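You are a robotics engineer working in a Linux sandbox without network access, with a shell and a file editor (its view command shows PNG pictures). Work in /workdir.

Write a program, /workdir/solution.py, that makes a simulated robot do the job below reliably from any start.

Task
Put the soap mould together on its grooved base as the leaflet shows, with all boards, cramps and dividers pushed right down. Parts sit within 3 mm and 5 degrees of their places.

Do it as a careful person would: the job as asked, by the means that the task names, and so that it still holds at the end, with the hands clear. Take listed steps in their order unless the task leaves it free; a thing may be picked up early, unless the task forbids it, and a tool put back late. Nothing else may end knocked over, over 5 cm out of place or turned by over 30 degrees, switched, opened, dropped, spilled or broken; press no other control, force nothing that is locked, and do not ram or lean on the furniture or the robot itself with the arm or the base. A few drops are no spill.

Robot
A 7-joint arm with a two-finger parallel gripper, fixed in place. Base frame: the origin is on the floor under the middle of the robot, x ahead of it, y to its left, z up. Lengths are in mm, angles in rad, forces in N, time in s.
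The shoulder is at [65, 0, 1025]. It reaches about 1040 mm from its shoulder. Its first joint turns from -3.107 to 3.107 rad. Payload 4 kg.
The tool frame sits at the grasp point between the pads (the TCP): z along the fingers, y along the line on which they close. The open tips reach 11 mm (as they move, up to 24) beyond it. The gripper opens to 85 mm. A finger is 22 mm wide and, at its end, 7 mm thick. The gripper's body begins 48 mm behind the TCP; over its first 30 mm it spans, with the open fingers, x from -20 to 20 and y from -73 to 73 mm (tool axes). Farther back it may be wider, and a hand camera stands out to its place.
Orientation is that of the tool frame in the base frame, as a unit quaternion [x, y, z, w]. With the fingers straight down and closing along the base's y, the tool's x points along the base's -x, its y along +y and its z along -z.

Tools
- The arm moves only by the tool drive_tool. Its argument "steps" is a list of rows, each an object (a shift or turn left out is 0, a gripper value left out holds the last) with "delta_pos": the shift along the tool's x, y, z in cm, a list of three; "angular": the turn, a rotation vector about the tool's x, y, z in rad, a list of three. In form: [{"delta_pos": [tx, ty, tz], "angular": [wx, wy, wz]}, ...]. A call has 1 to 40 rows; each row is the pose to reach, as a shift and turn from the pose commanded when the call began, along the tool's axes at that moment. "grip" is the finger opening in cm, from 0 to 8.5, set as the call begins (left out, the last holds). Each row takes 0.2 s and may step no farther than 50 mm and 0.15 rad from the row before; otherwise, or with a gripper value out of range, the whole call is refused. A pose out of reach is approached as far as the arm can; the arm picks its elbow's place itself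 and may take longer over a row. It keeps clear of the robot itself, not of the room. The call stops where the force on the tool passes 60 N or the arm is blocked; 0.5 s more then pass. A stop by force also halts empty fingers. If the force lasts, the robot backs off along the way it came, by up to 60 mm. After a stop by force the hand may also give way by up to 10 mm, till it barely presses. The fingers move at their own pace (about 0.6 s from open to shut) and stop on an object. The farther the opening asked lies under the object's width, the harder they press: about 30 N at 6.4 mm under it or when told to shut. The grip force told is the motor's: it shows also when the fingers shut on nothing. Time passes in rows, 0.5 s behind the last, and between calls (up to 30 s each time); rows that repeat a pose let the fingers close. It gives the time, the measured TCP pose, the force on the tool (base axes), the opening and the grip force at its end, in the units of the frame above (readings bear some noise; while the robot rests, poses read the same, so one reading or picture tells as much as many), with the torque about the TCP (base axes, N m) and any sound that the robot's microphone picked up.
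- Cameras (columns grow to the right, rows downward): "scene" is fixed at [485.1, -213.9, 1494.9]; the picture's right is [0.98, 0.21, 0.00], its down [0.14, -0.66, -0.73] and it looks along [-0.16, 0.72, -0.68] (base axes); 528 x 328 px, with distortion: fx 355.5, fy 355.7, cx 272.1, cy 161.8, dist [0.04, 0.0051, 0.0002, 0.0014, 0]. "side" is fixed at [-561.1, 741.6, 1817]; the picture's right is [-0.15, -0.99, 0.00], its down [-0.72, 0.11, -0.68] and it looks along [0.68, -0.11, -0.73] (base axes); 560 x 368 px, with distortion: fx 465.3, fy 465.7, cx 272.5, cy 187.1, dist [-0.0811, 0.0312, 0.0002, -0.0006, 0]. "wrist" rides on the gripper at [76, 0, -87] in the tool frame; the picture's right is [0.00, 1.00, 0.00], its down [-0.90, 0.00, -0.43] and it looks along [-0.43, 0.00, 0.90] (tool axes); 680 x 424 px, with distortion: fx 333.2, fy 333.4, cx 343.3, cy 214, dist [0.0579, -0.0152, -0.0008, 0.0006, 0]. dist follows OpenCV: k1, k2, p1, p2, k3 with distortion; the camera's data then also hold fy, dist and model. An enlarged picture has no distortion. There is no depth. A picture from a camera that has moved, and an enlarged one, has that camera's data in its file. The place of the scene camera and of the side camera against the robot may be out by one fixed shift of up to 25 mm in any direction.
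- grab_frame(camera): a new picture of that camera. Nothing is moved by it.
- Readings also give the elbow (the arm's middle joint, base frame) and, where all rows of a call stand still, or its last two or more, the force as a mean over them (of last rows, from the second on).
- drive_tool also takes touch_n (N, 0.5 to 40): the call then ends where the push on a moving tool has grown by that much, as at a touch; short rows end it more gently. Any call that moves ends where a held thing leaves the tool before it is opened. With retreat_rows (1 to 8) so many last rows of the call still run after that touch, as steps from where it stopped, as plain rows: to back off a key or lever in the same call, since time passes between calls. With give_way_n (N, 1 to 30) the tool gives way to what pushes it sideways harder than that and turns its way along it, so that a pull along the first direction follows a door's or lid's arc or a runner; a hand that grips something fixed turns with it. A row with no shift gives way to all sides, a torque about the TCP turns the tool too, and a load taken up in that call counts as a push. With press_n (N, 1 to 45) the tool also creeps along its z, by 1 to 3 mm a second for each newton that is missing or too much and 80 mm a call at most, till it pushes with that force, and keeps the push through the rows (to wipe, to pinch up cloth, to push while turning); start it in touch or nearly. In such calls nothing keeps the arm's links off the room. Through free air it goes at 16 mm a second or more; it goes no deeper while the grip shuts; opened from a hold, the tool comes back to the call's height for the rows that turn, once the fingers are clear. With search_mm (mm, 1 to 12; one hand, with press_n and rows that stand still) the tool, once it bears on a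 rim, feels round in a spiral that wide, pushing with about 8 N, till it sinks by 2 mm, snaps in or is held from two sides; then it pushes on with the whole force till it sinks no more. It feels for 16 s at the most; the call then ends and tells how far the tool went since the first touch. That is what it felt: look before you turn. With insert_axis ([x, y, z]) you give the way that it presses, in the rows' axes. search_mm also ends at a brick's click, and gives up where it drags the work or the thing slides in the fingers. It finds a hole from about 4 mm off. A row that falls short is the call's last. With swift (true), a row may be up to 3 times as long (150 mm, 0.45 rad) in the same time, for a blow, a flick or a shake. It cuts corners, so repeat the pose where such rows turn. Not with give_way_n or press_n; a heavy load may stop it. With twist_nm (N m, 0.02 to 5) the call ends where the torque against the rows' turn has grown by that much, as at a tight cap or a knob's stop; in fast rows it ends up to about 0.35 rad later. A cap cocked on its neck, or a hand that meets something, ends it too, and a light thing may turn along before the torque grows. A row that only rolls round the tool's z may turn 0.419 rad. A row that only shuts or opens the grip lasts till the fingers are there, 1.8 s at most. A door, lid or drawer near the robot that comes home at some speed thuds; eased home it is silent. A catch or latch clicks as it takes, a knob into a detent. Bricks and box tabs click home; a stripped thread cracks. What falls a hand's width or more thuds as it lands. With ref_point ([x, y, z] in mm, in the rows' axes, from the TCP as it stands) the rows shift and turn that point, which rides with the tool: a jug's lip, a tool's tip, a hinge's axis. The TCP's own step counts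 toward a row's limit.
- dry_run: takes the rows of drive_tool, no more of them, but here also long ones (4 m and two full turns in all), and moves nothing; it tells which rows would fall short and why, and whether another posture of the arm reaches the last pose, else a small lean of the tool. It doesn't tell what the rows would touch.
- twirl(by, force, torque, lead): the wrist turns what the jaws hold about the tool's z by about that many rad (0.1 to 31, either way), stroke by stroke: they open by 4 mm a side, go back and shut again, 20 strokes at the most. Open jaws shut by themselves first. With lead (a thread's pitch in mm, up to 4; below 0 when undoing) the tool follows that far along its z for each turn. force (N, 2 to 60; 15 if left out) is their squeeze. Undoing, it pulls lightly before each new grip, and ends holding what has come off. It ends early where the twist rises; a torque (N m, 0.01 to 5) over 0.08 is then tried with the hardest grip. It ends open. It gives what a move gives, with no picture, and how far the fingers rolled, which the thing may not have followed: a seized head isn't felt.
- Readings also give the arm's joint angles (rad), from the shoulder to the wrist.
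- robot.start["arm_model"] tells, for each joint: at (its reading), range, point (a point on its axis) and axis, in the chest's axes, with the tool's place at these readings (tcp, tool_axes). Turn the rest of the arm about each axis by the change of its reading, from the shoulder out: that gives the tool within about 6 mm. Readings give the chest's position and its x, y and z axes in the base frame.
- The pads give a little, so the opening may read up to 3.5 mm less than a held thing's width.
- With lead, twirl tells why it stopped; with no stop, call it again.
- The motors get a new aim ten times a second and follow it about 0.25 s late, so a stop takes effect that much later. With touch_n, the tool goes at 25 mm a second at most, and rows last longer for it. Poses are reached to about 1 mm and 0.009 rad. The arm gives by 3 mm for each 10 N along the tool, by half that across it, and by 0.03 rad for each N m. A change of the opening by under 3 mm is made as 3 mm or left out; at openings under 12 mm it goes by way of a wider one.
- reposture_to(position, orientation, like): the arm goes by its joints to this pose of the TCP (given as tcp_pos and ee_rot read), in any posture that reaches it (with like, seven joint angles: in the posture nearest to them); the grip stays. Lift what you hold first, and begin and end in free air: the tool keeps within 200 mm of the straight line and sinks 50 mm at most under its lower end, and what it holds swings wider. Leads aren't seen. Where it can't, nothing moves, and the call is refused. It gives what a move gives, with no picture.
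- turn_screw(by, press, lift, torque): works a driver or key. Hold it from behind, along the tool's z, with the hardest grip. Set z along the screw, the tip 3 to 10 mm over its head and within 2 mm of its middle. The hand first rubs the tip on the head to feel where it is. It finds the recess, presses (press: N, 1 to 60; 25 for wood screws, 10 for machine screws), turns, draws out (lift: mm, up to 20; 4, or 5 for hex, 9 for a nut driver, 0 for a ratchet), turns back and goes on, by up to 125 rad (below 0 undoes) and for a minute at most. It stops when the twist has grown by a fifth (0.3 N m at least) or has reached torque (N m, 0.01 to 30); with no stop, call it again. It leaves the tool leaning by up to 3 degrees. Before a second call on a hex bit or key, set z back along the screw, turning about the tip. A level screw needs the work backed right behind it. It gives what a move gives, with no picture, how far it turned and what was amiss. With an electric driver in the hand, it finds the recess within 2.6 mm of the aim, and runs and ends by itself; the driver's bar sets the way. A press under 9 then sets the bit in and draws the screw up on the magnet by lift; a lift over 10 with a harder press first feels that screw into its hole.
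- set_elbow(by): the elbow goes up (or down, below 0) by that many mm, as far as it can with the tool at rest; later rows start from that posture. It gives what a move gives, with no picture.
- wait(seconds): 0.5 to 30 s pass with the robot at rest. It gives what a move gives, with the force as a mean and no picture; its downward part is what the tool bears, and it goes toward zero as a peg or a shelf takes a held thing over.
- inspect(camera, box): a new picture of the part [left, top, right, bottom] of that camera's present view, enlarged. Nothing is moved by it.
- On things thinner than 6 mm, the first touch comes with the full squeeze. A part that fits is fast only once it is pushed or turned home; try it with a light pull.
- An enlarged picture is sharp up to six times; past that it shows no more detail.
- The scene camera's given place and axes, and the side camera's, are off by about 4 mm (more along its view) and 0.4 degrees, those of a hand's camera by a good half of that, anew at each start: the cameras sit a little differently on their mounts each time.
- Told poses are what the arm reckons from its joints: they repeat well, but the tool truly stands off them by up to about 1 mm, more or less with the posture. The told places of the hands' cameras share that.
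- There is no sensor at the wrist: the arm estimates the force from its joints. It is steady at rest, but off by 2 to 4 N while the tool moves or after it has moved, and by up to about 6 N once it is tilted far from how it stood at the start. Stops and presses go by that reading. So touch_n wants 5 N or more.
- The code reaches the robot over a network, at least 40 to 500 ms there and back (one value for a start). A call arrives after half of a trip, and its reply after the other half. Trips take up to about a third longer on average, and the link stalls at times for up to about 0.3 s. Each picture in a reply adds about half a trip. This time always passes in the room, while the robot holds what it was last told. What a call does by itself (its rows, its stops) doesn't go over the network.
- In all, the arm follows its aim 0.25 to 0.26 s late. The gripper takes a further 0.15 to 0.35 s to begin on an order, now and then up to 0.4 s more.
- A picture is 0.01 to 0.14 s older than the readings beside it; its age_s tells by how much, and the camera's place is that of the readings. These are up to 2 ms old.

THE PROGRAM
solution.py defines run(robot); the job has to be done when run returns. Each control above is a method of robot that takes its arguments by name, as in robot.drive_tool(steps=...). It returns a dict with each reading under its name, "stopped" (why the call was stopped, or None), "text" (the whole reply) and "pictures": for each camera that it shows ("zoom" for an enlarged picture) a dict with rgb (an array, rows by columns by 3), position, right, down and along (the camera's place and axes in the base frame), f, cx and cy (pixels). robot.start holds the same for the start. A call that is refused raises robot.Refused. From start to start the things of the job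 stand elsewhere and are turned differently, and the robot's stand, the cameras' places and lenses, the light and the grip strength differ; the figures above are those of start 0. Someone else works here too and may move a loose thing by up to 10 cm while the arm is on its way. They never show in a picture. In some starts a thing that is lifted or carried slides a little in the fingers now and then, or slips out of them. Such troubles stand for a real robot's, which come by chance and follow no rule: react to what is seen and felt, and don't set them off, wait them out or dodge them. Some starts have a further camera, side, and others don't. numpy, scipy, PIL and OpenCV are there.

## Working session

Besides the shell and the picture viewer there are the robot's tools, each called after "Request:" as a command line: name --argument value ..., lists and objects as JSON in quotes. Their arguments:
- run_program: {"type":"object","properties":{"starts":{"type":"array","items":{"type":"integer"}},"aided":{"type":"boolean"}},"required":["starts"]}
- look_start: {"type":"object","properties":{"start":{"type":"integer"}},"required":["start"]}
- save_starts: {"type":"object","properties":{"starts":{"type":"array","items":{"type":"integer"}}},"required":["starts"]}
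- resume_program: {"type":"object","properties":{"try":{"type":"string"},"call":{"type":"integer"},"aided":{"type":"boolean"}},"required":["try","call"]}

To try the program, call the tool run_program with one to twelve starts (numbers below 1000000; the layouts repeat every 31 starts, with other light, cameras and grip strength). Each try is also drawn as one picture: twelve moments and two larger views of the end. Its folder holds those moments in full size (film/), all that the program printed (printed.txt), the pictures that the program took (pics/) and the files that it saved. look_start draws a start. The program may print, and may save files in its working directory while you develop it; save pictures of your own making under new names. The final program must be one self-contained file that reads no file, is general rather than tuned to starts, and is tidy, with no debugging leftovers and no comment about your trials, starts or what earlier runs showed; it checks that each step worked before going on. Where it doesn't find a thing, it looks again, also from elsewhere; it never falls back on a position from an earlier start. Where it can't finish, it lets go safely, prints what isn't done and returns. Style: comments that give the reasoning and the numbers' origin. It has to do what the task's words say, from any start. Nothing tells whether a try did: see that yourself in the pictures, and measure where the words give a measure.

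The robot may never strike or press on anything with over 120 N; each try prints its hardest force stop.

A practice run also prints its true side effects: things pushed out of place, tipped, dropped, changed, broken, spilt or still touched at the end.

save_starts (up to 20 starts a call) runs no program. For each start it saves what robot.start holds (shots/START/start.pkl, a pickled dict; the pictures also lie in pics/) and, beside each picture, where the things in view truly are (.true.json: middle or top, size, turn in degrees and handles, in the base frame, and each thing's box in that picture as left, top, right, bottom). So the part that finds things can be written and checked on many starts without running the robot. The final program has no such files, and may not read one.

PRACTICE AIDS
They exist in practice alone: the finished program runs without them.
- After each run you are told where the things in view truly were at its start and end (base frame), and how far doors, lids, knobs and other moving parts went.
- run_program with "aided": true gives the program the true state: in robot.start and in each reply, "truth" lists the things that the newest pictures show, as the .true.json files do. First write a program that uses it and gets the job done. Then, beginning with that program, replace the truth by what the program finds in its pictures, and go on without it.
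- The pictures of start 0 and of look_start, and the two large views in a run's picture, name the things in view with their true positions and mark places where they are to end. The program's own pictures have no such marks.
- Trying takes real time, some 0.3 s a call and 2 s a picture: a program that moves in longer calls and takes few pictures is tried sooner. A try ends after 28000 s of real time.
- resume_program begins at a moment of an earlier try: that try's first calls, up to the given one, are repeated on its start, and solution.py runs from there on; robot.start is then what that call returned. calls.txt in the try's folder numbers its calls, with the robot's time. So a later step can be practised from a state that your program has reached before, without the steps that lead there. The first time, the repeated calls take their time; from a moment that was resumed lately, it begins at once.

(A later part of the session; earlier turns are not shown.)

```bash
cd /workdir && cat src/f_bench.py
```

```text
# ---------------------------------------------------------------------------------------------
# The bench: what stands where
# ---------------------------------------------------------------------------------------------

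# Expected errors, per axis in mm and rad.
POSTURE = spread(0.5, 0.0015)                       # of a told pose of the hand
STANDING = (5, 5, 0.1, 1e-3, 1e-3, 0.03)            # of a part on the bench, in a survey
CLOSE_UP = (1, 1, 0.02, 1e-4, 1e-4, 0.008)          # of the same, from look to look
FALLEN = spread(1.5, 0.02)                          # of a part that may lie in any way
SEATED = (0.3, 0.3, 0.1, 0.004, 0.001, 0.003)       # of a part in the mould, from look to look
PROUD = (0.3, 0.3, 1.5, 0.004, 0.012, 0.003)        # of the same, if it may not be right down
HELD = (0.5, 0.4, 0.4, 0.002, 0.012, 0.004)         # of a part between the pads
SEEN = 0.5              # a part in its place has a support of 0.6 to 0.9, a wrong place under 0.45
LOOK_DOWN = 0.445       # the pitch of the hand at which its camera looks straight down


class Bench:
    def __init__(self, arm, seats):
        self.arm, self.seats = arm, seats
        pictures = arm.robot.start["pictures"]
        self.hand = Link(arm.pose)
        self.mount = Link(inverse(arm.pose) @ camera_pose(pictures["wrist"]), spread(2.5, 0.005))
        # The fixed camera is aimed at the work, which lies about a hand's length under the shoulder.
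        scene = camera_pose(pictures["scene"])
        ahead = (arm.shoulder[2] - 250 - scene[2, 3]) / scene[2, 2]
        self.bearing = arm.polar(shift(*carry(scene, (0, 0, ahead))) @ DOWN)[0]
        self.top = self.scene = self.base = self.holder = self.held = self.ground = None
        self.loose, self.fallen = [], set()
        self.failed = []        # poses of the tool at which a grasp came to nothing
        self.surveys = itertools.count()

    @property
    def seated(self):
        return [seat.part for seat in self.seats if seat.part]

    @property
    def missing(self):
        """The shapes of the kit whose place isn't known."""
        shapes = [seat.shape for seat in self.seats if not seat.part]
        for part in self.loose:
            shapes.remove(part.shape)
        return shapes

    @property
    def level(self):
        return self.top.value[2, 3]

    @property
    def mould(self):
        return [self.base] + self.seated

    @property
    def highest(self):
        return max(body.corners[:, 2].max() for body in self.but(self.held))

    @property
    def clear_height(self):
        """How high over the shoulder the empty hand passes all known things."""
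        return self.highest + 70 - self.arm.shoulder[2] if self.base else 0

    def but(self, *bodies):
        """All known bodies but these."""
        known = self.mould + self.loose + [self.holder, self.held]
        return [body for body in known if body and body not in bodies]

    def settle(self, seat, part):
        """Takes a part to be right down in a seat, wherever it has wandered within its play."""
        wandered = difference(self.base.pose @ seat.place, part.pose) * (1, 1, 0, 0, 0, 1)
        part.attach(self.base.links, seat.place @ offset(wandered), SEATED)
        seat.part, self.loose = part, [other for other in self.loose if other is not part]

    def lay(self, part, place):
        """Takes a part to lie anyhow at a place. Its link's axes are the bench's own."""
        part.attach([self.top], inverse(self.top.value) @ place, FALLEN, pose(place[:3, :3].T, part.shape.middle))
        self.fallen.add(part)
        return part

    def take(self, part, grasp):
        """Takes a part to be held. The pads square it up crosswise, and leave it as it is between them."""
        planned = inverse(grasp.tool) @ grasp.pivot
        within = difference(planned, inverse(self.hand.value) @ part.pose @ grasp.pivot) * (1, 0, 1, 0, 1, 0)
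        part.attach([self.hand], planned @ offset(within) @ inverse(grasp.pivot), HELD, grasp.pivot)
        self.loose.remove(part)
        self.held = part

    def open_seats(self, shape):
        return [seat for seat in self.seats if seat.shape is shape and not seat.part]

    def seat_under(self, part):
        """The open seat that a part has already entered, if any."""
        return next((seat for seat in self.open_seats(part.shape) if seat.takes(self.base, part)), None)

    def tool_for(self, place):
        """The tool's pose that brings the held part to a place."""
        return place @ inverse(chained(self.held.links[1:])[-1])

    def look(self):
        picture = self.arm.robot.grab_frame(camera="wrist")["pictures"]["wrist"]
        # The camera's told place is finer than the reading of the tool's pose.
        self.hand.value = self.arm.pose = camera_pose(picture) @ inverse(self.mount.expected)
        return View(picture, [Link(self.arm.pose, POSTURE), self.mount], [self.arm.hand])

    def enlarge(self, whole, points, times):
        """The part of a view round these points, enlarged by so many times at the most."""
        pixels = whole.project(points)[0]
        share = np.clip((np.ptp(pixels, axis=0) / whole.size).max(), 1 / times, 1)
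        half = (whole.size * share / 2).astype(int)
        middle = np.clip((pixels.min(0) + pixels.max(0)) // 2, half, whole.size - half).astype(int)
        camera, screens = ("scene", self.arm.limbs) if whole is self.scene else ("wrist", [self.arm.hand])
        reply = self.arm.robot.inspect(camera=camera, box=np.r_[middle - half, middle + half].tolist())
        picture = reply["pictures"]["zoom"]
        aside = Link(inverse(camera_pose(whole.picture)) @ camera_pose(picture))
        return View(picture, whole.links + [aside], screens)

    # -- Surveys ------------------------------------------------------------------------------

    def view_from(self, bearing, distance, height, yaw=0.0, pitch=LOOK_DOWN):
        """A view from so far round from the shoulder, so far out and at least so high over it."""
        arm = self.arm
        z = arm.shoulder[2] + max(height, self.clear_height)
        with contextlib.suppress(OutOfReach):       # a view from near there does as well
            if arm.pose[2, 3] < z - 50:
                arm.swing(shift(z=z - 30 - arm.pose[2, 3]) @ arm.pose)
            arm.untwist()
            arm.swing(arm.from_polar(bearing, distance, z, yaw, 0, pitch), opening=None if self.scene else 85)
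        return self.look()

    def look_round(self, *bodies):
        """Enlarged views of some bodies from their left and right, and by the fixed camera."""
        corners = np.concatenate([body.corners for body in bodies])
        bearing, distance = self.arm.polar(shift(*corners.mean(0)) @ DOWN)[:2]
        frame = corners + 25 * np.sign(corners - corners.mean(0))
        views = [self.enlarge(self.view_from(bearing + aside / distance, distance - 90, -50), frame, 3)
                 for aside in (130, -130)]
        return views + [self.enlarge(self.scene, frame, 6)]

    def survey(self):
        """Finds the base and the parts. A view covers about 600 by 300 mm, so two arcs
        of them cover the arm's reach; if something is missing, more views are taken."""
        height = max(50, self.clear_height)
        stops = [(b, 420, height) for b in (0.75, 0.25, -0.25, -0.75)]
        stops += [(b, 650, height) for b in (-0.75, -0.25, 0.25, 0.75)]
        if not self.scene:
            # Views with the hand turned far both ways tell how the camera truly sits on it.
            stops += [(0.25, 600, 15, 1.3, 0.2), (-0.25, 600, 15, -1.3, 0.2)]
        more = [(b, 560, height) for b in (-1.1, -0.5, 0, 0.5, 1.1)] + [(b, 780, height) for b in (1.0, 0.55)]
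        views, middle = [], self.bearing + 0.2 * np.sin(2.4 * next(self.surveys))      # each time from elsewhere
        for round_ in (stops, more):
            views += [self.view_from(middle + bearing, *rest) for bearing, *rest in round_]
            if self.find_base(views):
                self.find_parts(views)
                if not self.missing:
                    break
        if not self.base or support(views, self.mould, self.loose)[0] < SEEN:
            raise Trouble("the base is not to be seen")
        if not self.scene:
            self.ground = Ground(views, self.level, self.but())
            self.top.expect(self.top.value, spread(0.7, 0.002))
            self.place_scene_camera()
        self.loose = [part for part in self.loose if part not in self.fallen or self.examine(part)]

    def place_scene_camera(self):
        """The fixed camera may be 30 mm off its told place; the known things tell where it is."""
        picture = self.arm.robot.grab_frame(camera="scene")["pictures"]["scene"]
        link = Link(inverse(self.top.value) @ camera_pose(picture), spread(15, 0.007))
        self.scene, bodies = View(picture, [self.top, link], self.arm.limbs), self.but()
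        steps = lattice(x=(42, 1.5), y=(42, 1.5), z=(30, 10))
        link.value = link.value @ offset(search([self.scene], bodies, link, steps)[0])
        fit([self.scene], bodies, [link], reach=4)
        views = [self.enlarge(self.scene, np.concatenate([body.corners for body in some]), 6)
                 for some in (bodies, [self.base])]
        fit(views, bodies, [link], reach=2)

    def adjust(self, views, bodies, reach):
        """Fits the bodies, and with them the errors in the told poses of the views."""
        links = [body.link for body in bodies] + [view.links[0] for view in views]
        fit(views, bodies, links, self.but(*bodies), reach)

    def calibrate(self, views, bodies, reach):
        """The same, and the bench's height and the camera's place on the hand as well. The
        finger pads, which the camera sees, tie it to the tool."""
        fingers = Link(np.eye(4), spread(0.3, 0.002))
        pads = [Body(PAD, [fingers, Link(shift(0, sign * (self.arm.opening + PAD.width) / 2,
                                               Hand(self.arm.opening).tip - PAD.height))])
                for sign in (-1, 1)]
        own = [View(view.picture, [self.mount]) for view in views[::4]]
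        links = [body.link for body in bodies] + [view.links[0] for view in views]
        fit(own, pads, [self.mount], reach=3)
        fit(views + own, bodies + pads, links + [self.top, self.mount, fingers], reach=reach)

    def find_base(self, views):
        if self.base:
            self.adjust(views, self.mould, 3)
            if support(views, self.mould)[0] > SEEN:
                return True
        # The bench's height is unknown at first: the one at which the views agree is taken.
        levels = [self.level] if self.base else self.arm.shoulder[2] - np.arange(230, 340, 8)
        faces = [face for z in levels for face in top_faces(views, BASE.length, BASE.width, z + BASE.height)]
        for _, face in sorted(faces, key=lambda face: -face[0])[:4]:
            place = face @ shift(z=-BASE.height)
            if self.base:
                if abs(wrap(heading(place) - heading(self.base.pose))) > np.pi / 2:
                    place = place @ HALF_TURN
                self.base.link.expect(inverse(self.top.value) @ place, STANDING)
                base = self.base
                self.adjust(views, [base], 4)
            else:
                self.top = Link(shift(*place[:3, 3]), (0.01, 0.01, 10, 1e-3, 1e-3, 1e-5))
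                base = self.stand(BASE, place)
                self.calibrate(views, [base], 6)
            if support(views, [base] + self.seated)[0] > SEEN:
                self.base = base
                return True
        return False

    def stand(self, shape, place):
        return Body(shape, [self.top, Link(inverse(self.top.value) @ place, STANDING)])

    def find_parts(self, views):
        """First the parts that clearly stand, the long ones before the short ones that would also
        match a stretch of them. Then the rest, among the edges that are left over."""
        self.loose = []
        for shape in sorted(set(self.missing), key=lambda shape: -shape.length):
            self.accept(views, self.standing(views, shape), SEEN + 0.15)
        self.find_holder(views)
        (self.adjust if self.scene else self.calibrate)(views, self.but(), 2)
        for shape in self.missing:
            self.find_stray(views, shape)
        for seat in self.seats:
            if seat.part and support(views, [seat.part], self.but(seat.part))[0] < SEEN - 0.15:
                part, seat.part = seat.part, None
                if not self.find_stray(views, seat.shape):      # it is only hidden, then
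                    seat.part = part

    def standing(self, views, shape):
        """Guesses at a part that stands on the bench or, if it is a divider, in the holder."""
        white = shape in DIVIDERS
        z = self.level + shape.height + RACK_FLOOR * white
        for face in top_faces(views, shape.length, shape.width, z, white, 8):
            body = self.stand(shape, face[1] @ shift(z=-shape.height))
            fit(views, [body], [body.link], self.but(), 3)
            if shape.one_sided:
                face_grooves(views, body)
            yield body

    def entered(self, views, shape):
        """Guesses at a part that stands on its way into an open seat."""
        for seat in self.open_seats(shape):
            half = (seat.gates[0] - seat.floor) / 2
            body = self.lay(Body(shape, [self.top]), self.base.pose @ seat.place @ shift(z=half))
            step = search(views, [body], body.link, lattice(z=(half + 1, 0.5)), self.but())[0]
            body.link.expect(body.link.value @ offset(step), FALLEN)
            fit(views, [body], [body.link], self.but(), 3)
            yield body

    def lying(self, views, shape):
        """Guesses at a part that lies anyhow, on the bench or on other things. None has fallen before
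        the first survey, and what wasn't bare bench then is no part: the leaflet has drawings of them."""
        if not self.ground:
            return
        others, room_at = self.but(), self.ground.room([])
        for place in fallen_places(views, shape, self.level, lambda points: room_at(points) > 5):
            body = self.lay(Body(shape, [self.top]), place)
            fit(views, [body], [body.link], others, 3)
            points = carry(body.pose, shape.outline)
            if abs(min(points[:, 2].min() - self.level, *(clearance(b.shape, b.pose, points) for b in others))) < 4:
                yield body

    def accept(self, views, guesses, least):
        """Takes the best guesses for missing parts, and tells whether there were any."""
        count = len(self.loose)
        rated = [(*support(views, [body], self.but(), 0.5), body) for body in guesses]
        for shown, amount, body in sorted(rated, key=lambda entry: (0.45 - entry[0]) * entry[1]):
            if (body.shape in self.missing and shown > least and amount > 12
                    and not any(body.overlaps(other) for other in self.but())):
                self.loose.append(body)
        return len(self.loose) > count

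    def find_stray(self, views, shape):
        views = [view.without(self.but()) for view in views]
        return shape in self.missing and (self.accept(views, self.standing(views, shape), SEEN + 0.15)
                                          or self.accept(views, [*self.entered(views, shape),
                                                                 *self.lying(views, shape)], SEEN + 0.1))

    def find_holder(self, views):
        """The holder is where it was, or stands across the dividers with each of them in a slot."""
        places = [body.pose @ turn(z=np.pi / 2) @ shift(x, 0, -RACK_FLOOR)
                  for body in self.loose if body.shape in DIVIDERS for x in RACK_X]
        guesses = [self.stand(HOLDER, place) for place in places[:len(RACK_X)]] + [self.holder] * bool(self.holder)
        others = self.but(self.holder)
        for guess in guesses:
            fit(views, [guess], [guess.link], others, 3)
        self.holder = max(guesses, key=lambda guess: support(views, [guess], others)[0], default=None)

    def refit(self, views, body, steps):
        """Fits a body anew after each of these steps of its link, and keeps the best outcome if that
        shows in the views. Long edges leave a board free to roll, so one fit may well go astray."""
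        link, others, rated = body.link, self.but(body), []
        last, error = link.value, link.spread
        for step in steps:
            link.expect(last @ offset(step), spread(8, 0.1))
            for reach in (7, 1.5):
                fit(views, [body], [link], others, reach)
            shown, amount = support(views, [body], others, 0.6)
            rated.append(((shown - SEEN) * amount, link.value))
        score, best = max(rated, key=lambda entry: entry[0])
        link.expect(best if score > 2 else last, error)
        return score > 2

    def examine(self, part):
        """Measures a fallen part in enlarged views from both sides. Only these show by its grooves
        and slots which way round it lies; an end board is alike both ways up."""
        views = self.look_round(part)
        part.attach([], part.pose, FALLEN, shift(*part.shape.middle))
        flips = np.pi * np.eye(4, 6, 3)
        found = [self.refit(views, part, steps) for steps in (flips, lattice(y=(6, 6), roll=(0.4, 0.2)), flips)]
        if part.shape is END and part.pose[2, 2] < 0:
            part.link.value = part.link.value @ turn(y=np.pi)
        self.lay(part, part.pose)
        return any(found)

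    # -- Close looks --------------------------------------------------------------------------

    def look_at(self, *bodies):
        """The hand's camera lies in a held part's plane, and tells best where it is crosswise. The
        fixed camera sees it from aside, with its height and pitch."""
        wrist = self.look()
        corners = np.concatenate([body.corners for body in bodies])
        return [wrist, self.enlarge(self.scene, corners + 12 * np.sign(corners - corners.mean(0)), 6)]

    def track(self, views, bodies, *lattices):
        """Fits bodies where they were last known; the first carries the rest. It is moved by a step
        of each lattice only if that matches the pictures clearly better. Tells whether it is there."""
        first, links, others = bodies[0].link, [body.link for body in bodies], self.but(*bodies)
        if bodies[0] is not self.held:      # the bench seems to move as the error of the told pose changes
            links.append(self.top)

        def state():
            return first.expected, [link.value for link in links]

        def restore(expected, values):
            first.expected = expected
            for link, value in zip(links, values):
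                link.value = value

        def settle():
            fit(views, bodies, links, others, 1.0)
            shown, amount = support(views, bodies, others)
            return shown * (amount > 3), state()

        before, guess = state(), first.value
        shown, best = settle()
        for steps in lattices:
            restore(*before)
            first.value = guess
            step, gain = search(views, bodies, first, steps, others)
            if gain > 2:
                guess = guess @ offset(step)
        if guess is not before[1][0]:
            first.expect(guess, first.spread)
            moved = settle()
            if moved[0] > shown + 0.03:
                shown, best = moved
        restore(*(best if shown > SEEN else before))
        return shown > SEEN

    def see_part(self, part):
        views = self.look_at(part) if part in self.fallen else [self.look()]
        part.link.spread = np.array(FALLEN if part in self.fallen else CLOSE_UP)
        if not self.track(views, [part], lattice(x=(5, 0.5), y=(4, 0.5), yaw=(0.015, 0.005))):
            raise Trouble(f"the {part.shape.name} is no longer where it was")

    def see_mould(self, views):
        self.base.link.expect(self.base.link.value, CLOSE_UP)
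        for seat in self.seats:
            if seat.part:
                self.settle(seat, seat.part)
        if not self.track(views, self.mould, lattice(x=(4, 0.5), y=(4, 0.5), yaw=(0.012, 0.004))):
            raise Trouble("the base is no longer where it was")

    def see_seated(self, views, seat):
        """How far each end of the part in a seat stands proud."""
        part = seat.part
        part.link.spread = np.array(PROUD)
        self.track(views, [part] + self.but(part, self.holder, *self.loose), lattice(z=(12, 0.5), pitch=(0.05, 0.005)))
        if support(views, [part], self.but(part))[0] < SEEN - 0.1:
            raise Trouble(f"the {part.shape.name} is not in its place")
        return carry(inverse(self.base.pose) @ part.pose, part.shape.feet)[:, 2] - seat.floor

    def see_held(self, views):
        """A part may slide and turn between the pads: its long edges tell how far down and round,
        and then its ends how far along."""
        if self.arm.empty:
            raise Trouble(f"the {self.held.shape.name} is not in the fingers")
        steps = lattice(z=(25, 0.5), pitch=(0.2, 0.005)), lattice(x=(20, 0.25), z=(1.5, 0.5), pitch=(0.015, 0.005))
        if not (self.track(views, [self.held], *steps)
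                or self.refit(views, self.held, lattice(z=(8, 8), pitch=(1.3, 0.065)))):
            raise Trouble(f"the {self.held.shape.name} has shifted in the fingers")
```

```bash
cd /workdir && cat src/e_arm.py dev/harness.py; cat build.sh devbuild.sh dropbuild.sh withstate.sh lg.sh; ls dev runs
```

```text
# ---------------------------------------------------------------------------------------------
# The arm
# ---------------------------------------------------------------------------------------------

class Trouble(Exception):
    """A step didn't go as it should, so what is known of the bench can't be trusted any more."""


class OutOfReach(Trouble):
    """A joint came to its stop, or the arm to the robot's own body."""


DOWN = turn(x=np.pi)    # the fingers down, the camera toward +x
UPPER_ARM, FOREARM, WRIST = 421.0, 314.5, 309.5     # by the arm's model; the last is on to the TCP
REACH = 731.0           # from the shoulder to the wrist, with the elbow all but straight
GIVE = 0.75             # mm by which the tool lags its aim for each newton, as felt in pushes
WIND = 3.2              # the last joint turns 3.05 rad each way, and the elbow's swing adds the rest


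class Arm:
    """`pose` is where the tool is, and `aim` where it was told to be. They differ by up to half
    a millimetre and a quarter of a degree in free air, and by what the arm gives in a touch."""

    def __init__(self, robot):
        self.robot = robot
        first, second = robot.start["arm_model"]["point"][:2]
        self.shoulder = np.add(robot.start["chest position"], (first[0], first[1], second[2]))
        self._read(robot.start)

    def _read(self, reply):
        self.aim = self.pose = pose(Rotation.from_quat(reply["ee_rot"]).as_matrix(), reply["tcp_pos"])
        self.opening, self.force = reply["grip_width"], np.array(reply["ft_force"])
        self.joints, self.elbow = reply["joint angles"], np.array(reply["elbow"])

    @property
    def lag(self):
        """How far the tool is held up by what it pushes on."""
        return self.pose[2, 3] - self.aim[2, 3]

    @property
    def empty(self):
        """Whether the fingers are shut on nothing; on a divider they read 2.5 mm or more."""
        return self.opening < 1.5

    @property
    def hand(self):
        return Body(Hand(self.opening), [Link(self.pose)])

    @property
    def limbs(self):
        """All of the arm that may stand in a fixed camera's view."""
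        out = [self.hand]
        for first, last in ((self.shoulder, self.elbow), (self.elbow, carry(self.pose, (0, 0, -WRIST)))):
            axes = Rotation.align_vectors(last - first, (0, 0, 1))[0].as_matrix()
            out.append(Body(LIMB, [Link(pose(axes, (first + last) / 2) @ shift(z=-LIMB.height / 2))]))
        return out

    def drive(self, goals, opening=None, touch=None, **options):
        """Goes through the poses, one a row. Tells whether a touch of that many newtons ended
        the move; where no touch is expected, a stop is trouble."""
        if opening is not None:
            options["grip"] = float(np.clip(opening, 0, 85)) / 10
        if touch:
            options["touch_n"] = touch
        steps = [difference(self.aim, goal) for goal in goals]
        rows = [{"delta_pos": (step[:3] / 10).tolist(), "angular": step[3:].tolist()} for step in steps]
        reply = self.robot.drive_tool(steps=rows, **options)
        self._read(reply)
        if "out of reach" in reply["text"]:
            raise OutOfReach("the arm falls short")
        if not reply["stopped"]:
            self.aim = goals[-1]
        elif not touch:
            raise Trouble(f"the arm stopped ({reply['stopped']})")
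        return bool(reply["stopped"])

    def set_opening(self, opening):
        # The gripper may take 0.75 s to begin, hence the rows that stand still.
        self.drive([self.aim] * 4, opening)

    def line(self, goal, pace):
        """The rows of a short move in a straight line, at `pace` mm a row."""
        step = difference(self.aim, goal)
        rows = max(np.linalg.norm(step[:3]) / pace, np.linalg.norm(step[3:]) / 0.08, 1)
        count = min(int(np.ceil(rows)), 40)
        return [self.within_reach(self.aim @ offset(step * (i + 1) / count)) for i in range(count)]

    def straight(self, goal, pace, touch=None):
        return self.drive(self.line(goal, pace), touch=touch)

    def ease_off(self):
        """Takes the push off the tool, so that it doesn't spring ahead as the fingers open."""
        if self.lag > 1.5:
            self.straight(shift(z=self.lag) @ self.aim, 5)

    def polar(self, tool):
        """A pose as bearing and distance from the shoulder, height, the hand's turn against the
        bearing (about the last joint's angle) and its two tilts."""
        x, y, _ = tool[:3, 3] - self.shoulder
        quaternion = Rotation.from_matrix((tool @ DOWN)[:3, :3]).as_quat()
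        yaw = 2 * np.arctan2(quaternion[2], quaternion[3])
        tilts = difference(turn(z=yaw) @ DOWN, tool)[3:5]
        return np.r_[np.arctan2(y, x), np.hypot(x, y), tool[2, 3], wrap(yaw - np.arctan2(y, x)), tilts]

    def from_polar(self, bearing, distance, z, yaw=0.0, roll=0.0, pitch=0.0):
        return (shift(*self.shoulder[:2]) @ turn(z=bearing) @ shift(distance, 0, z)
                @ turn(z=yaw) @ DOWN @ turn(roll, pitch))

    def posture(self, tool):
        """The joint angles for a pose, with the elbow straight up."""
        x, y, z = wrist = carry(tool, (0, 0, -WRIST)) - self.shoulder
        span = np.clip(np.linalg.norm(wrist), 200, REACH)
        bend = np.arccos((span ** 2 - UPPER_ARM ** 2 - FOREARM ** 2) / (2 * UPPER_ARM * FOREARM))
        slant = np.arctan2(np.hypot(x, y), z) - np.angle(UPPER_ARM + FOREARM * np.exp(1j * bend))
        hand = turn(y=-slant - bend) @ turn(z=-np.arctan2(y, x)) @ tool
        return np.array([np.arctan2(y, x), slant, 0, bend, np.arctan2(-hand[1, 2], hand[0, 2]),
                         np.arccos(hand[2, 2].clip(-1, 1)), np.arctan2(hand[2, 1], hand[2, 0])])

    def lean(self, tool, hinge):
        """The least turn about the x axis of `hinge` that brings the tool's pose within reach:
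        its angle, and the turn as it applies to poses in the base frame."""
        angles = np.outer(np.arange(0, 1.2, 0.004), (1, -1)).ravel()
        wrist, shoulder = carry(inverse(hinge), [carry(tool, (0, 0, -WRIST)), self.shoulder])
        across = complex(*wrist[1:]) * np.exp(1j * angles) - complex(*shoulder[1:])
        within = np.hypot(abs(across), wrist[0] - shoulder[0]) <= REACH
        angle = angles[within.argmax() if within.any() else -1]
        return angle, hinge @ turn(x=angle) @ inverse(hinge)

    def within_reach(self, tool):
        """The pose itself or, if it is too far or would bend the wrist to its stop at 2.04 rad,
        the same with the fingers leaning outward."""
        hinge = shift(*tool[:3, 3]) @ turn(z=self.polar(tool)[0] + np.pi / 2)
        tool = self.lean(tool, hinge)[1] @ tool
        return hinge @ turn(x=min(1.97 - self.posture(tool)[5], 0)) @ inverse(hinge) @ tool

    def arc(self, first, last):
        """The rows round the shoulder between two poses in polar form."""
        def path(shares):
            return [self.within_reach(self.from_polar(*first + (last - first) * s)) for s in shares]

        marks = path(np.linspace(0, 1, 11))
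        legs = np.array([difference(a, b) for a, b in zip(marks, marks[1:])]).reshape(-1, 2, 3)
        # A row may make 50 mm and 0.15 rad; the first and last two are shorter, for a soft ride.
        count = int(np.ceil(10 * (np.linalg.norm(legs, axis=2) / (44, 0.125)).max())) + 2
        speeds = np.minimum(3, np.minimum(np.arange(count) + 1, count - np.arange(count)))
        return path(np.cumsum(speeds) / speeds.sum())

    def route(self, start, goals):
        """The rows by way of the goals, without winding the last joint through its stop."""
        first, wound = self.polar(start), self.joints[6] + self.joints[4] * np.cos(self.joints[5])
        first[3] = wound + wrap(first[3] - wound)
        for last in map(self.polar, goals):
            nearest = first[3] + wrap(last[3] - first[3])
            if abs(nearest) < max(WIND, abs(first[3]) + 0.05):
                last[3] = nearest
            yield from self.arc(first, last)
            first = last

    def swing(self, *goals, opening=None, lead=()):
        """A move through free air by way of the goals, after the rows `lead`."""
        batch = []
        for row in [*lead, *self.route(lead[-1] if lead else self.pose, goals)]:
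            if len(batch) == 39 or batch and np.linalg.norm(difference(self.aim, batch[-1])[3:]) > 2.9:
                self.drive(batch, opening)
                batch = []
            batch.append(row)
        self.drive(batch + batch[-1:], opening)
        # The aim is only reckoned, so it is kept from drifting off.
        limit = np.array(spread(0.6, 0.005))
        self.aim = self.pose @ offset(np.clip(difference(self.pose, self.aim), -limit, limit))

    def untwist(self):
        """A swung elbow or a flipped shoulder or wrist doesn't come back by itself, and soon brings
        a joint to its stop. This needs 50 mm of free air under the hand."""
        goal = self.within_reach(shift(z=30) @ self.pose)
        if abs(self.joints - self.posture(goal))[:6].max() > 0.9:
            with contextlib.suppress(self.robot.Refused):
                self._read(self.robot.reposture_to(position=goal[:3, 3].tolist(), like=self.posture(goal).tolist(),
                                                   orientation=Rotation.from_matrix(goal[:3, :3]).as_quat().tolist()))




# ======== dev harness (not part of the final program) ========
import pickle as _pk, traceback as _tb, time as _time
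_LOG=open('log.txt','w'); _REC=[]; _ST={'t':0.0,'n':0}; _FITS=[]
def _log(*a):
    print('%4d %6.1f'%(_ST['n'],_ST['t']),*a,file=_LOG,flush=True)
def _f(v): 
    v=np.asarray(v,float)
    if v.shape==(6,): return '[%.2f %.2f %.2f|%.0f %.0f %.0f]'%(*v[:3],*v[3:]*1000)
    return '['+' '.join('%.1f'%x for x in v)+']'
class _Robot:
    def __init__(s,r):
        s._r=r; s.start=dict(r.start); s.Refused=r.Refused
        if 'arm_model' not in s.start or 'scene' not in s.start.get('pictures',{}):
            _ST['resumed']=True; s.start.update(r.wait(seconds=0.5)); s.start.setdefault('arm_model',{'point':[[60,0,0],[60,0,0]]})
            s.start['pictures']={c:s.grab_frame(camera=c)['pictures'][c] for c in ('scene','wrist')}
    def __getattr__(s,name):
        fn=getattr(s._r,name)
        def call(**kw):
            r=fn(**kw); _ST['n']+=1; _ST['t']=r.get('time_s',_ST['t'])
            _REC.append((name,kw,{k:(v if k!='pictures' else {c:{a:b for a,b in p.items() if a!='rgb'} for c,p in v.items()}) for k,v in r.items()}))
            if r.get('truth'): _ST['truth']=r['truth']
            if 'tcp_pos' in r:
                extra=[l for l in r['text'].split('\n') if l and l.split(':')[0] not in r and not l.startswith('joints allow')]+[str(r[k]) for k in r if 'sound' in k or 'heard' in k]
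                st=kw.get('steps'); d=_f(np.r_[np.array(st[-1]['delta_pos'])*10,st[-1]['angular']])+'x%d'%len(st) if st else ''
                _log('   ',name[:5],d,{k:round(v,1) if isinstance(v,float) else v for k,v in kw.items() if k not in('steps','insert_axis')} or '','F',_f(r['ft_force']),'M',r['moment'],'w',r['grip_width'],(r['stopped'] or '')[:60],*[e[:150] for e in extra if e!=r['stopped']])
            return r
        return call
def _wrap(cls,name,after=None,before=None):
    fn=getattr(cls,name)
    def w(self,*a,**k):
        if before: before(self,*a,**k)
        out=fn(self,*a,**k)
        if after: after(self,out,*a,**k)
        return out
    setattr(cls,name,w)
_init=Trouble.__init__
def _ti(self,*a): _log('TROUBLE',*a); _ST.setdefault('troubles',[]).append('%d:%s'%(_ST['n'],a[0].replace('the arm stopped (stopped in ','').replace('the ','')[:40])); _init(self,*a)
Trouble.__init__=_ti
def _tracked(b,out,view,bodies,*a,**k):
    s=' '.join('%.2f/%.0f'%support([v],bodies,b.but(*bodies)) for v in view); l=bodies[0].link
    _log('  track',bodies[0].shape.name,'held' if bodies[0] is b.held else '',out,s,_f(difference(_ST['before'],l.value)),'' if bodies[0] is b.held else 'top'+_f(difference(b.top.expected,b.top.value)))
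    for i,v in enumerate(view): _FITS.append((_ST['n']-len(view)+1+i,v.pose,[(x.shape.name,x.pose) for x in b.but()]))
_wrap(Bench,'track',_tracked,lambda b,view,bodies,*a,**k:_ST.update(before=bodies[0].link.value))
_NAMES={'grooved mould base':BASE,'long mould side':SIDE,'short mould end':END,'dark wooden cramp':CRAMP,'long white divider':LONG,'short white divider':SHORT}
def _miss(body):
    c=carry(body.pose,(0,0,body.shape.height/2))
    d=[np.array(t['centre'])-c for t in _ST.get('truth',[]) if _NAMES.get(t['name']) is body.shape]
    return min(d,key=np.linalg.norm) if d else None
def _held(b,out,*a):
    x,y=_miss(b.held),_miss(b.base)
    if x is not None and y is not None:
        e=(x-y)@b.held.pose[:3,:3]; _log('  track truth-est',_f(e),'BAD' if abs(e).max()>1.6 else 'True')
_wrap(Bench,'see_held',_held)
def _surveyed(b,out,*a,**k):
    _log('SURVEY level %.1f'%b.level,'mount',_f(difference(b.mount.expected,b.mount.value)),[(x.shape.name,x.pose[:3,3].round().tolist(),round(np.degrees(heading(x.pose)))) for x in b.but(b.held,*b.seated)],'seated',len(b.seated))
_wrap(Bench,'survey',_surveyed)
_wrap(Job,'pick',before=lambda j,part,g:_log('PICK',part.shape.name,_f(part.pose[:3,3]),'x',g.x,'pitch %.2f'%g.pitch,'depth',g.depth,'roll %.2f'%g.at_pick(j.arm,part.pose)[2]))
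def _seats(j): return ' '.join(_f(difference(j.bench.base.pose@s.place,s.part.pose)) for st in j.steps for s in st if s.part)
_wrap(Job,'put',None,lambda j,seat,*a:_log('PUT',seat.shape.name,_f(seat.place[:3,3])))
def _proud(b,out,views,seat):
    x,y=_miss(seat.part),_miss(b.base)
    _log(' proud',seat.shape.name,_f(out),'%.2f'%support(views,[seat.part],b.but(seat.part))[0],'truth-est %.1f'%(x-y)[2] if x is not None and y is not None else '')
    if out.max()>RIGHT_DOWN: _ST.setdefault('troubles',[]).append('%d:proud %s'%(_ST['n'],seat.shape.name[-7:]))
_wrap(Bench,'see_seated',_proud)
def _where(j,z):
    m=carry(inverse(j.aim(z))@j.part.pose,j.part.shape.feet)-j.part.shape.feet
    return 'x %.1f y %.1f %.1f z %.1f %.1f'%(m[0,0],*m[:,1],*m[:,2])
_wrap(Fitting,'line_up',lambda j,out,z:_log(' lined %.0f'%z,_where(j,z)))
def _sunk(j,out,z):
    _log(' sunk %.0f'%z,_where(j,z),'F',_f(j.arm.force@j.part.pose[:3,:3]),'lag %.1f'%j.arm.lag,'' if out else 'MISS')
    if not out: _ST.setdefault('troubles',[]).append('%d:%s@%.0f'%(_ST['n'],j.part.shape.name[-7:],z))
_wrap(Fitting,'sink',_sunk)
_wrap(Bench,'place_scene_camera',lambda b,out:_log('SCENE',_f(difference(b.scene.links[1].expected,b.scene.links[1].value))))
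_wrap(Job,'succeeds',lambda j,out,*a:out or _log('CAUGHT',type(j.trouble).__name__,j.trouble) or (isinstance(j.trouble,Trouble) or _ST.setdefault('troubles',[]).append('%d:REFUSED %s'%(_ST['n'],str(j.trouble)[:60]))))
_wrap(Job,'set_down',None,lambda j,place:_log('SETDOWN',_f(place[:3,3]),'up',_f(place[2,:3]),'polar',_f(j.arm.polar(j.bench.tool_for(place)).tolist()+[0])) or _ST.setdefault('troubles',[]).append('%d:down%d'%(_ST['n'],abs(place[2,:3]).argmax())))
_wrap(Job,'let_go',lambda j,part:_log(' let go, up',np.round(part.pose[2,:3],3),'low %.1f'%(part.corners[:,2].min()-j.bench.level)))
_wrap(Bench,'examine',lambda b,out,part:_log('EXAMINE',part.shape.name,out,_f(part.corners.mean(0)),'up',np.round(part.pose[2,:3],2),'miss',_miss(part)))
_wrap(Job,'drag',None,lambda j,part,way:_log('DRAG',_f(part.corners.mean(0)),_f(way)) or _ST.setdefault('troubles',[]).append('%d:drag'%_ST['n']))
_wrap(Job,'__init__',lambda j,*a:_ST.update(job=j))
_run=run
def run(robot):
    t=_time.time()
    try: _run(_Robot(robot))
    except Exception: print(_tb.format_exc()[-160:]); _log(_tb.format_exc())
    finally:
        _pk.dump((robot.start,_REC,_FITS),open('rec.pkl','wb'))
        print('real %.0f s'%(_time.time()-t),_ST.get('troubles',''))
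_wrap(Bench,'place_scene_camera',lambda b,out:_pk.dump((b.ground.bare,b.ground.corner,[x.corners for x in b.but()],b.arm.shoulder),open('ground.pkl','wb')))
def _dump(b):
    if b.scene: _pk.dump(dict(mount=b.mount.value,top=b.top.value,base=b.base.pose,holder=b.holder and b.holder.pose,seats=[(s.place,s.part and s.part.pose) for s in b.seats],bare=np.packbits(b.ground.bare),corner=b.ground.corner,shoulder=b.arm.shoulder,scene=b.scene.pose),open('state_%d.pkl'%_ST['n'],'wb'))
_wrap(Bench,'survey',None,_dump)
_STATE=None
def _restore(j,*a):
    if not(_STATE and _ST.get('resumed')): return
    import base64; s=_pk.loads(base64.b64decode(_STATE)); b=j.bench; j.arm.shoulder=s['shoulder']
    b.mount.value=s['mount']; b.top=Link(s['top'],spread(.7,.002)); b.base=b.stand(BASE,s['base']); b.holder=None if s['holder'] is None else b.stand(HOLDER,s['holder'])
    for seat,(place,p) in zip(b.seats,s['seats']):
        seat.place=place
        if p is not None: b.settle(seat,Body(seat.shape,[Link(p)]))
    g=b.ground=Ground.__new__(Ground); g.corner=s['corner']; g.bare=np.unpackbits(s['bare'])[:161*161].reshape(161,161)>0
    b.scene=View(j.arm.robot.start['pictures']['scene'],[b.top,Link(inverse(b.top.value)@s['scene'],spread(15,.007))],j.arm.limbs)
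_wrap(Job,'__init__',_restore)
#!/bin/bash
# concatenates src/*.py into $1 (default lib.py)
cd /workdir
out=${1:-lib.py}
cat src/[0-9a-z]_*.py > $out
python3 - "$out" <<'PY'
import sys
p=sys.argv[1]; s=open(p).read().rstrip()+"\n"; open(p,'w').write(s); compile(s,p,'exec')
PY
#!/bin/bash
cd /workdir; ./build.sh && cat lib.py dev/harness.py > solution.py
#!/bin/bash
# dropbuild.sh "SIDE,END" steps "0.1,1.1"
cd /workdir; ./devbuild.sh; cat dev/drop.py >> solution.py; echo "_PLAN+=[$1]; _STEPS=${2:-5}; _RANGE=(${3:-0.1,1.1})" >> solution.py
#!/bin/bash
# withstate.sh RUN call : appends the saved bench state to solution.py (after devbuild/dropbuild), for resume_program
cd /workdir; echo "_STATE='$(base64 -w0 runs/$1/state_$2.pkl)'" >> solution.py
#!/bin/bash
# lg.sh run from to [all]: compact log
if [ -z "$4" ]; then f='track.*True'; else f='^$'; fi
awk -v a=$2 -v b=$3 '$1>=a && $1<=b' /workdir/runs/$1/log.txt | grep -v "$f" | sed -E 's/ M \[[^]]*\]//; s/\.00//g; s/: the force on the tool changed.*//; s/ +/ /g; s/-0([] |])/0\1/g' | cut -c1-${W:-150}
dev:
an1.py
an2.py
an3.py
crop.py
drop.py
ed.py
explib.py
film.py
forces.py
gate.py
ground.py
harness.py
jumps.py
moves.py
moves2.py
moves3.py
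moves4.py
pic.py
pressz.py
rec.py
show.py
stroke.py
t1.py
t10.py
t2.py
t3.py
t4.py
t5.py
t6.py
t7.py
t8.py
t9.py
tz.py
viz.py

runs:
003_start0
005_start26
006_start23
007_start23
008_start3
008_start8
009_start8
010_start8
011_start8
012_start8
013_start0
013_start12
013_start13
013_start20
013_start26
013_start30
013_start4
013_start7
014_start0
015_start23
016_start23
017_start23
017_start8
018_start23
019_start23
019_start8
020_start8
021_start23
021_start8
022_start23
023_start0
023_start14
023_start16
023_start2
023_start23
023_start5
024_start16
024_start2
024_start23
024_start5
025_start11
025_start2
025_start23
025_start7
026_start1
026_start10
026_start13
026_start15
026_start18
026_start19
026_start3
026_start4
026_start6
026_start9
027_start0
027_start1
027_start2
027_start3
027_start5
027_start6
028_start21
028_start6
029_start12
029_start2
029_start21
029_start5
029_start6
029_start9
030_start6
031_start9
032_start6
033_start35
033_start38
033_start42
033_start44
033_start48
033_start52
033_start53
033_start55
033_start56
033_start58
033_start59
033_start60
034_start53
035_start0
035_start10
035_start12
035_start15
035_start2
035_start3
035_start4
035_start6
036_start10
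036_start15
036_start2
036_start3
036_start4
036_start6
```

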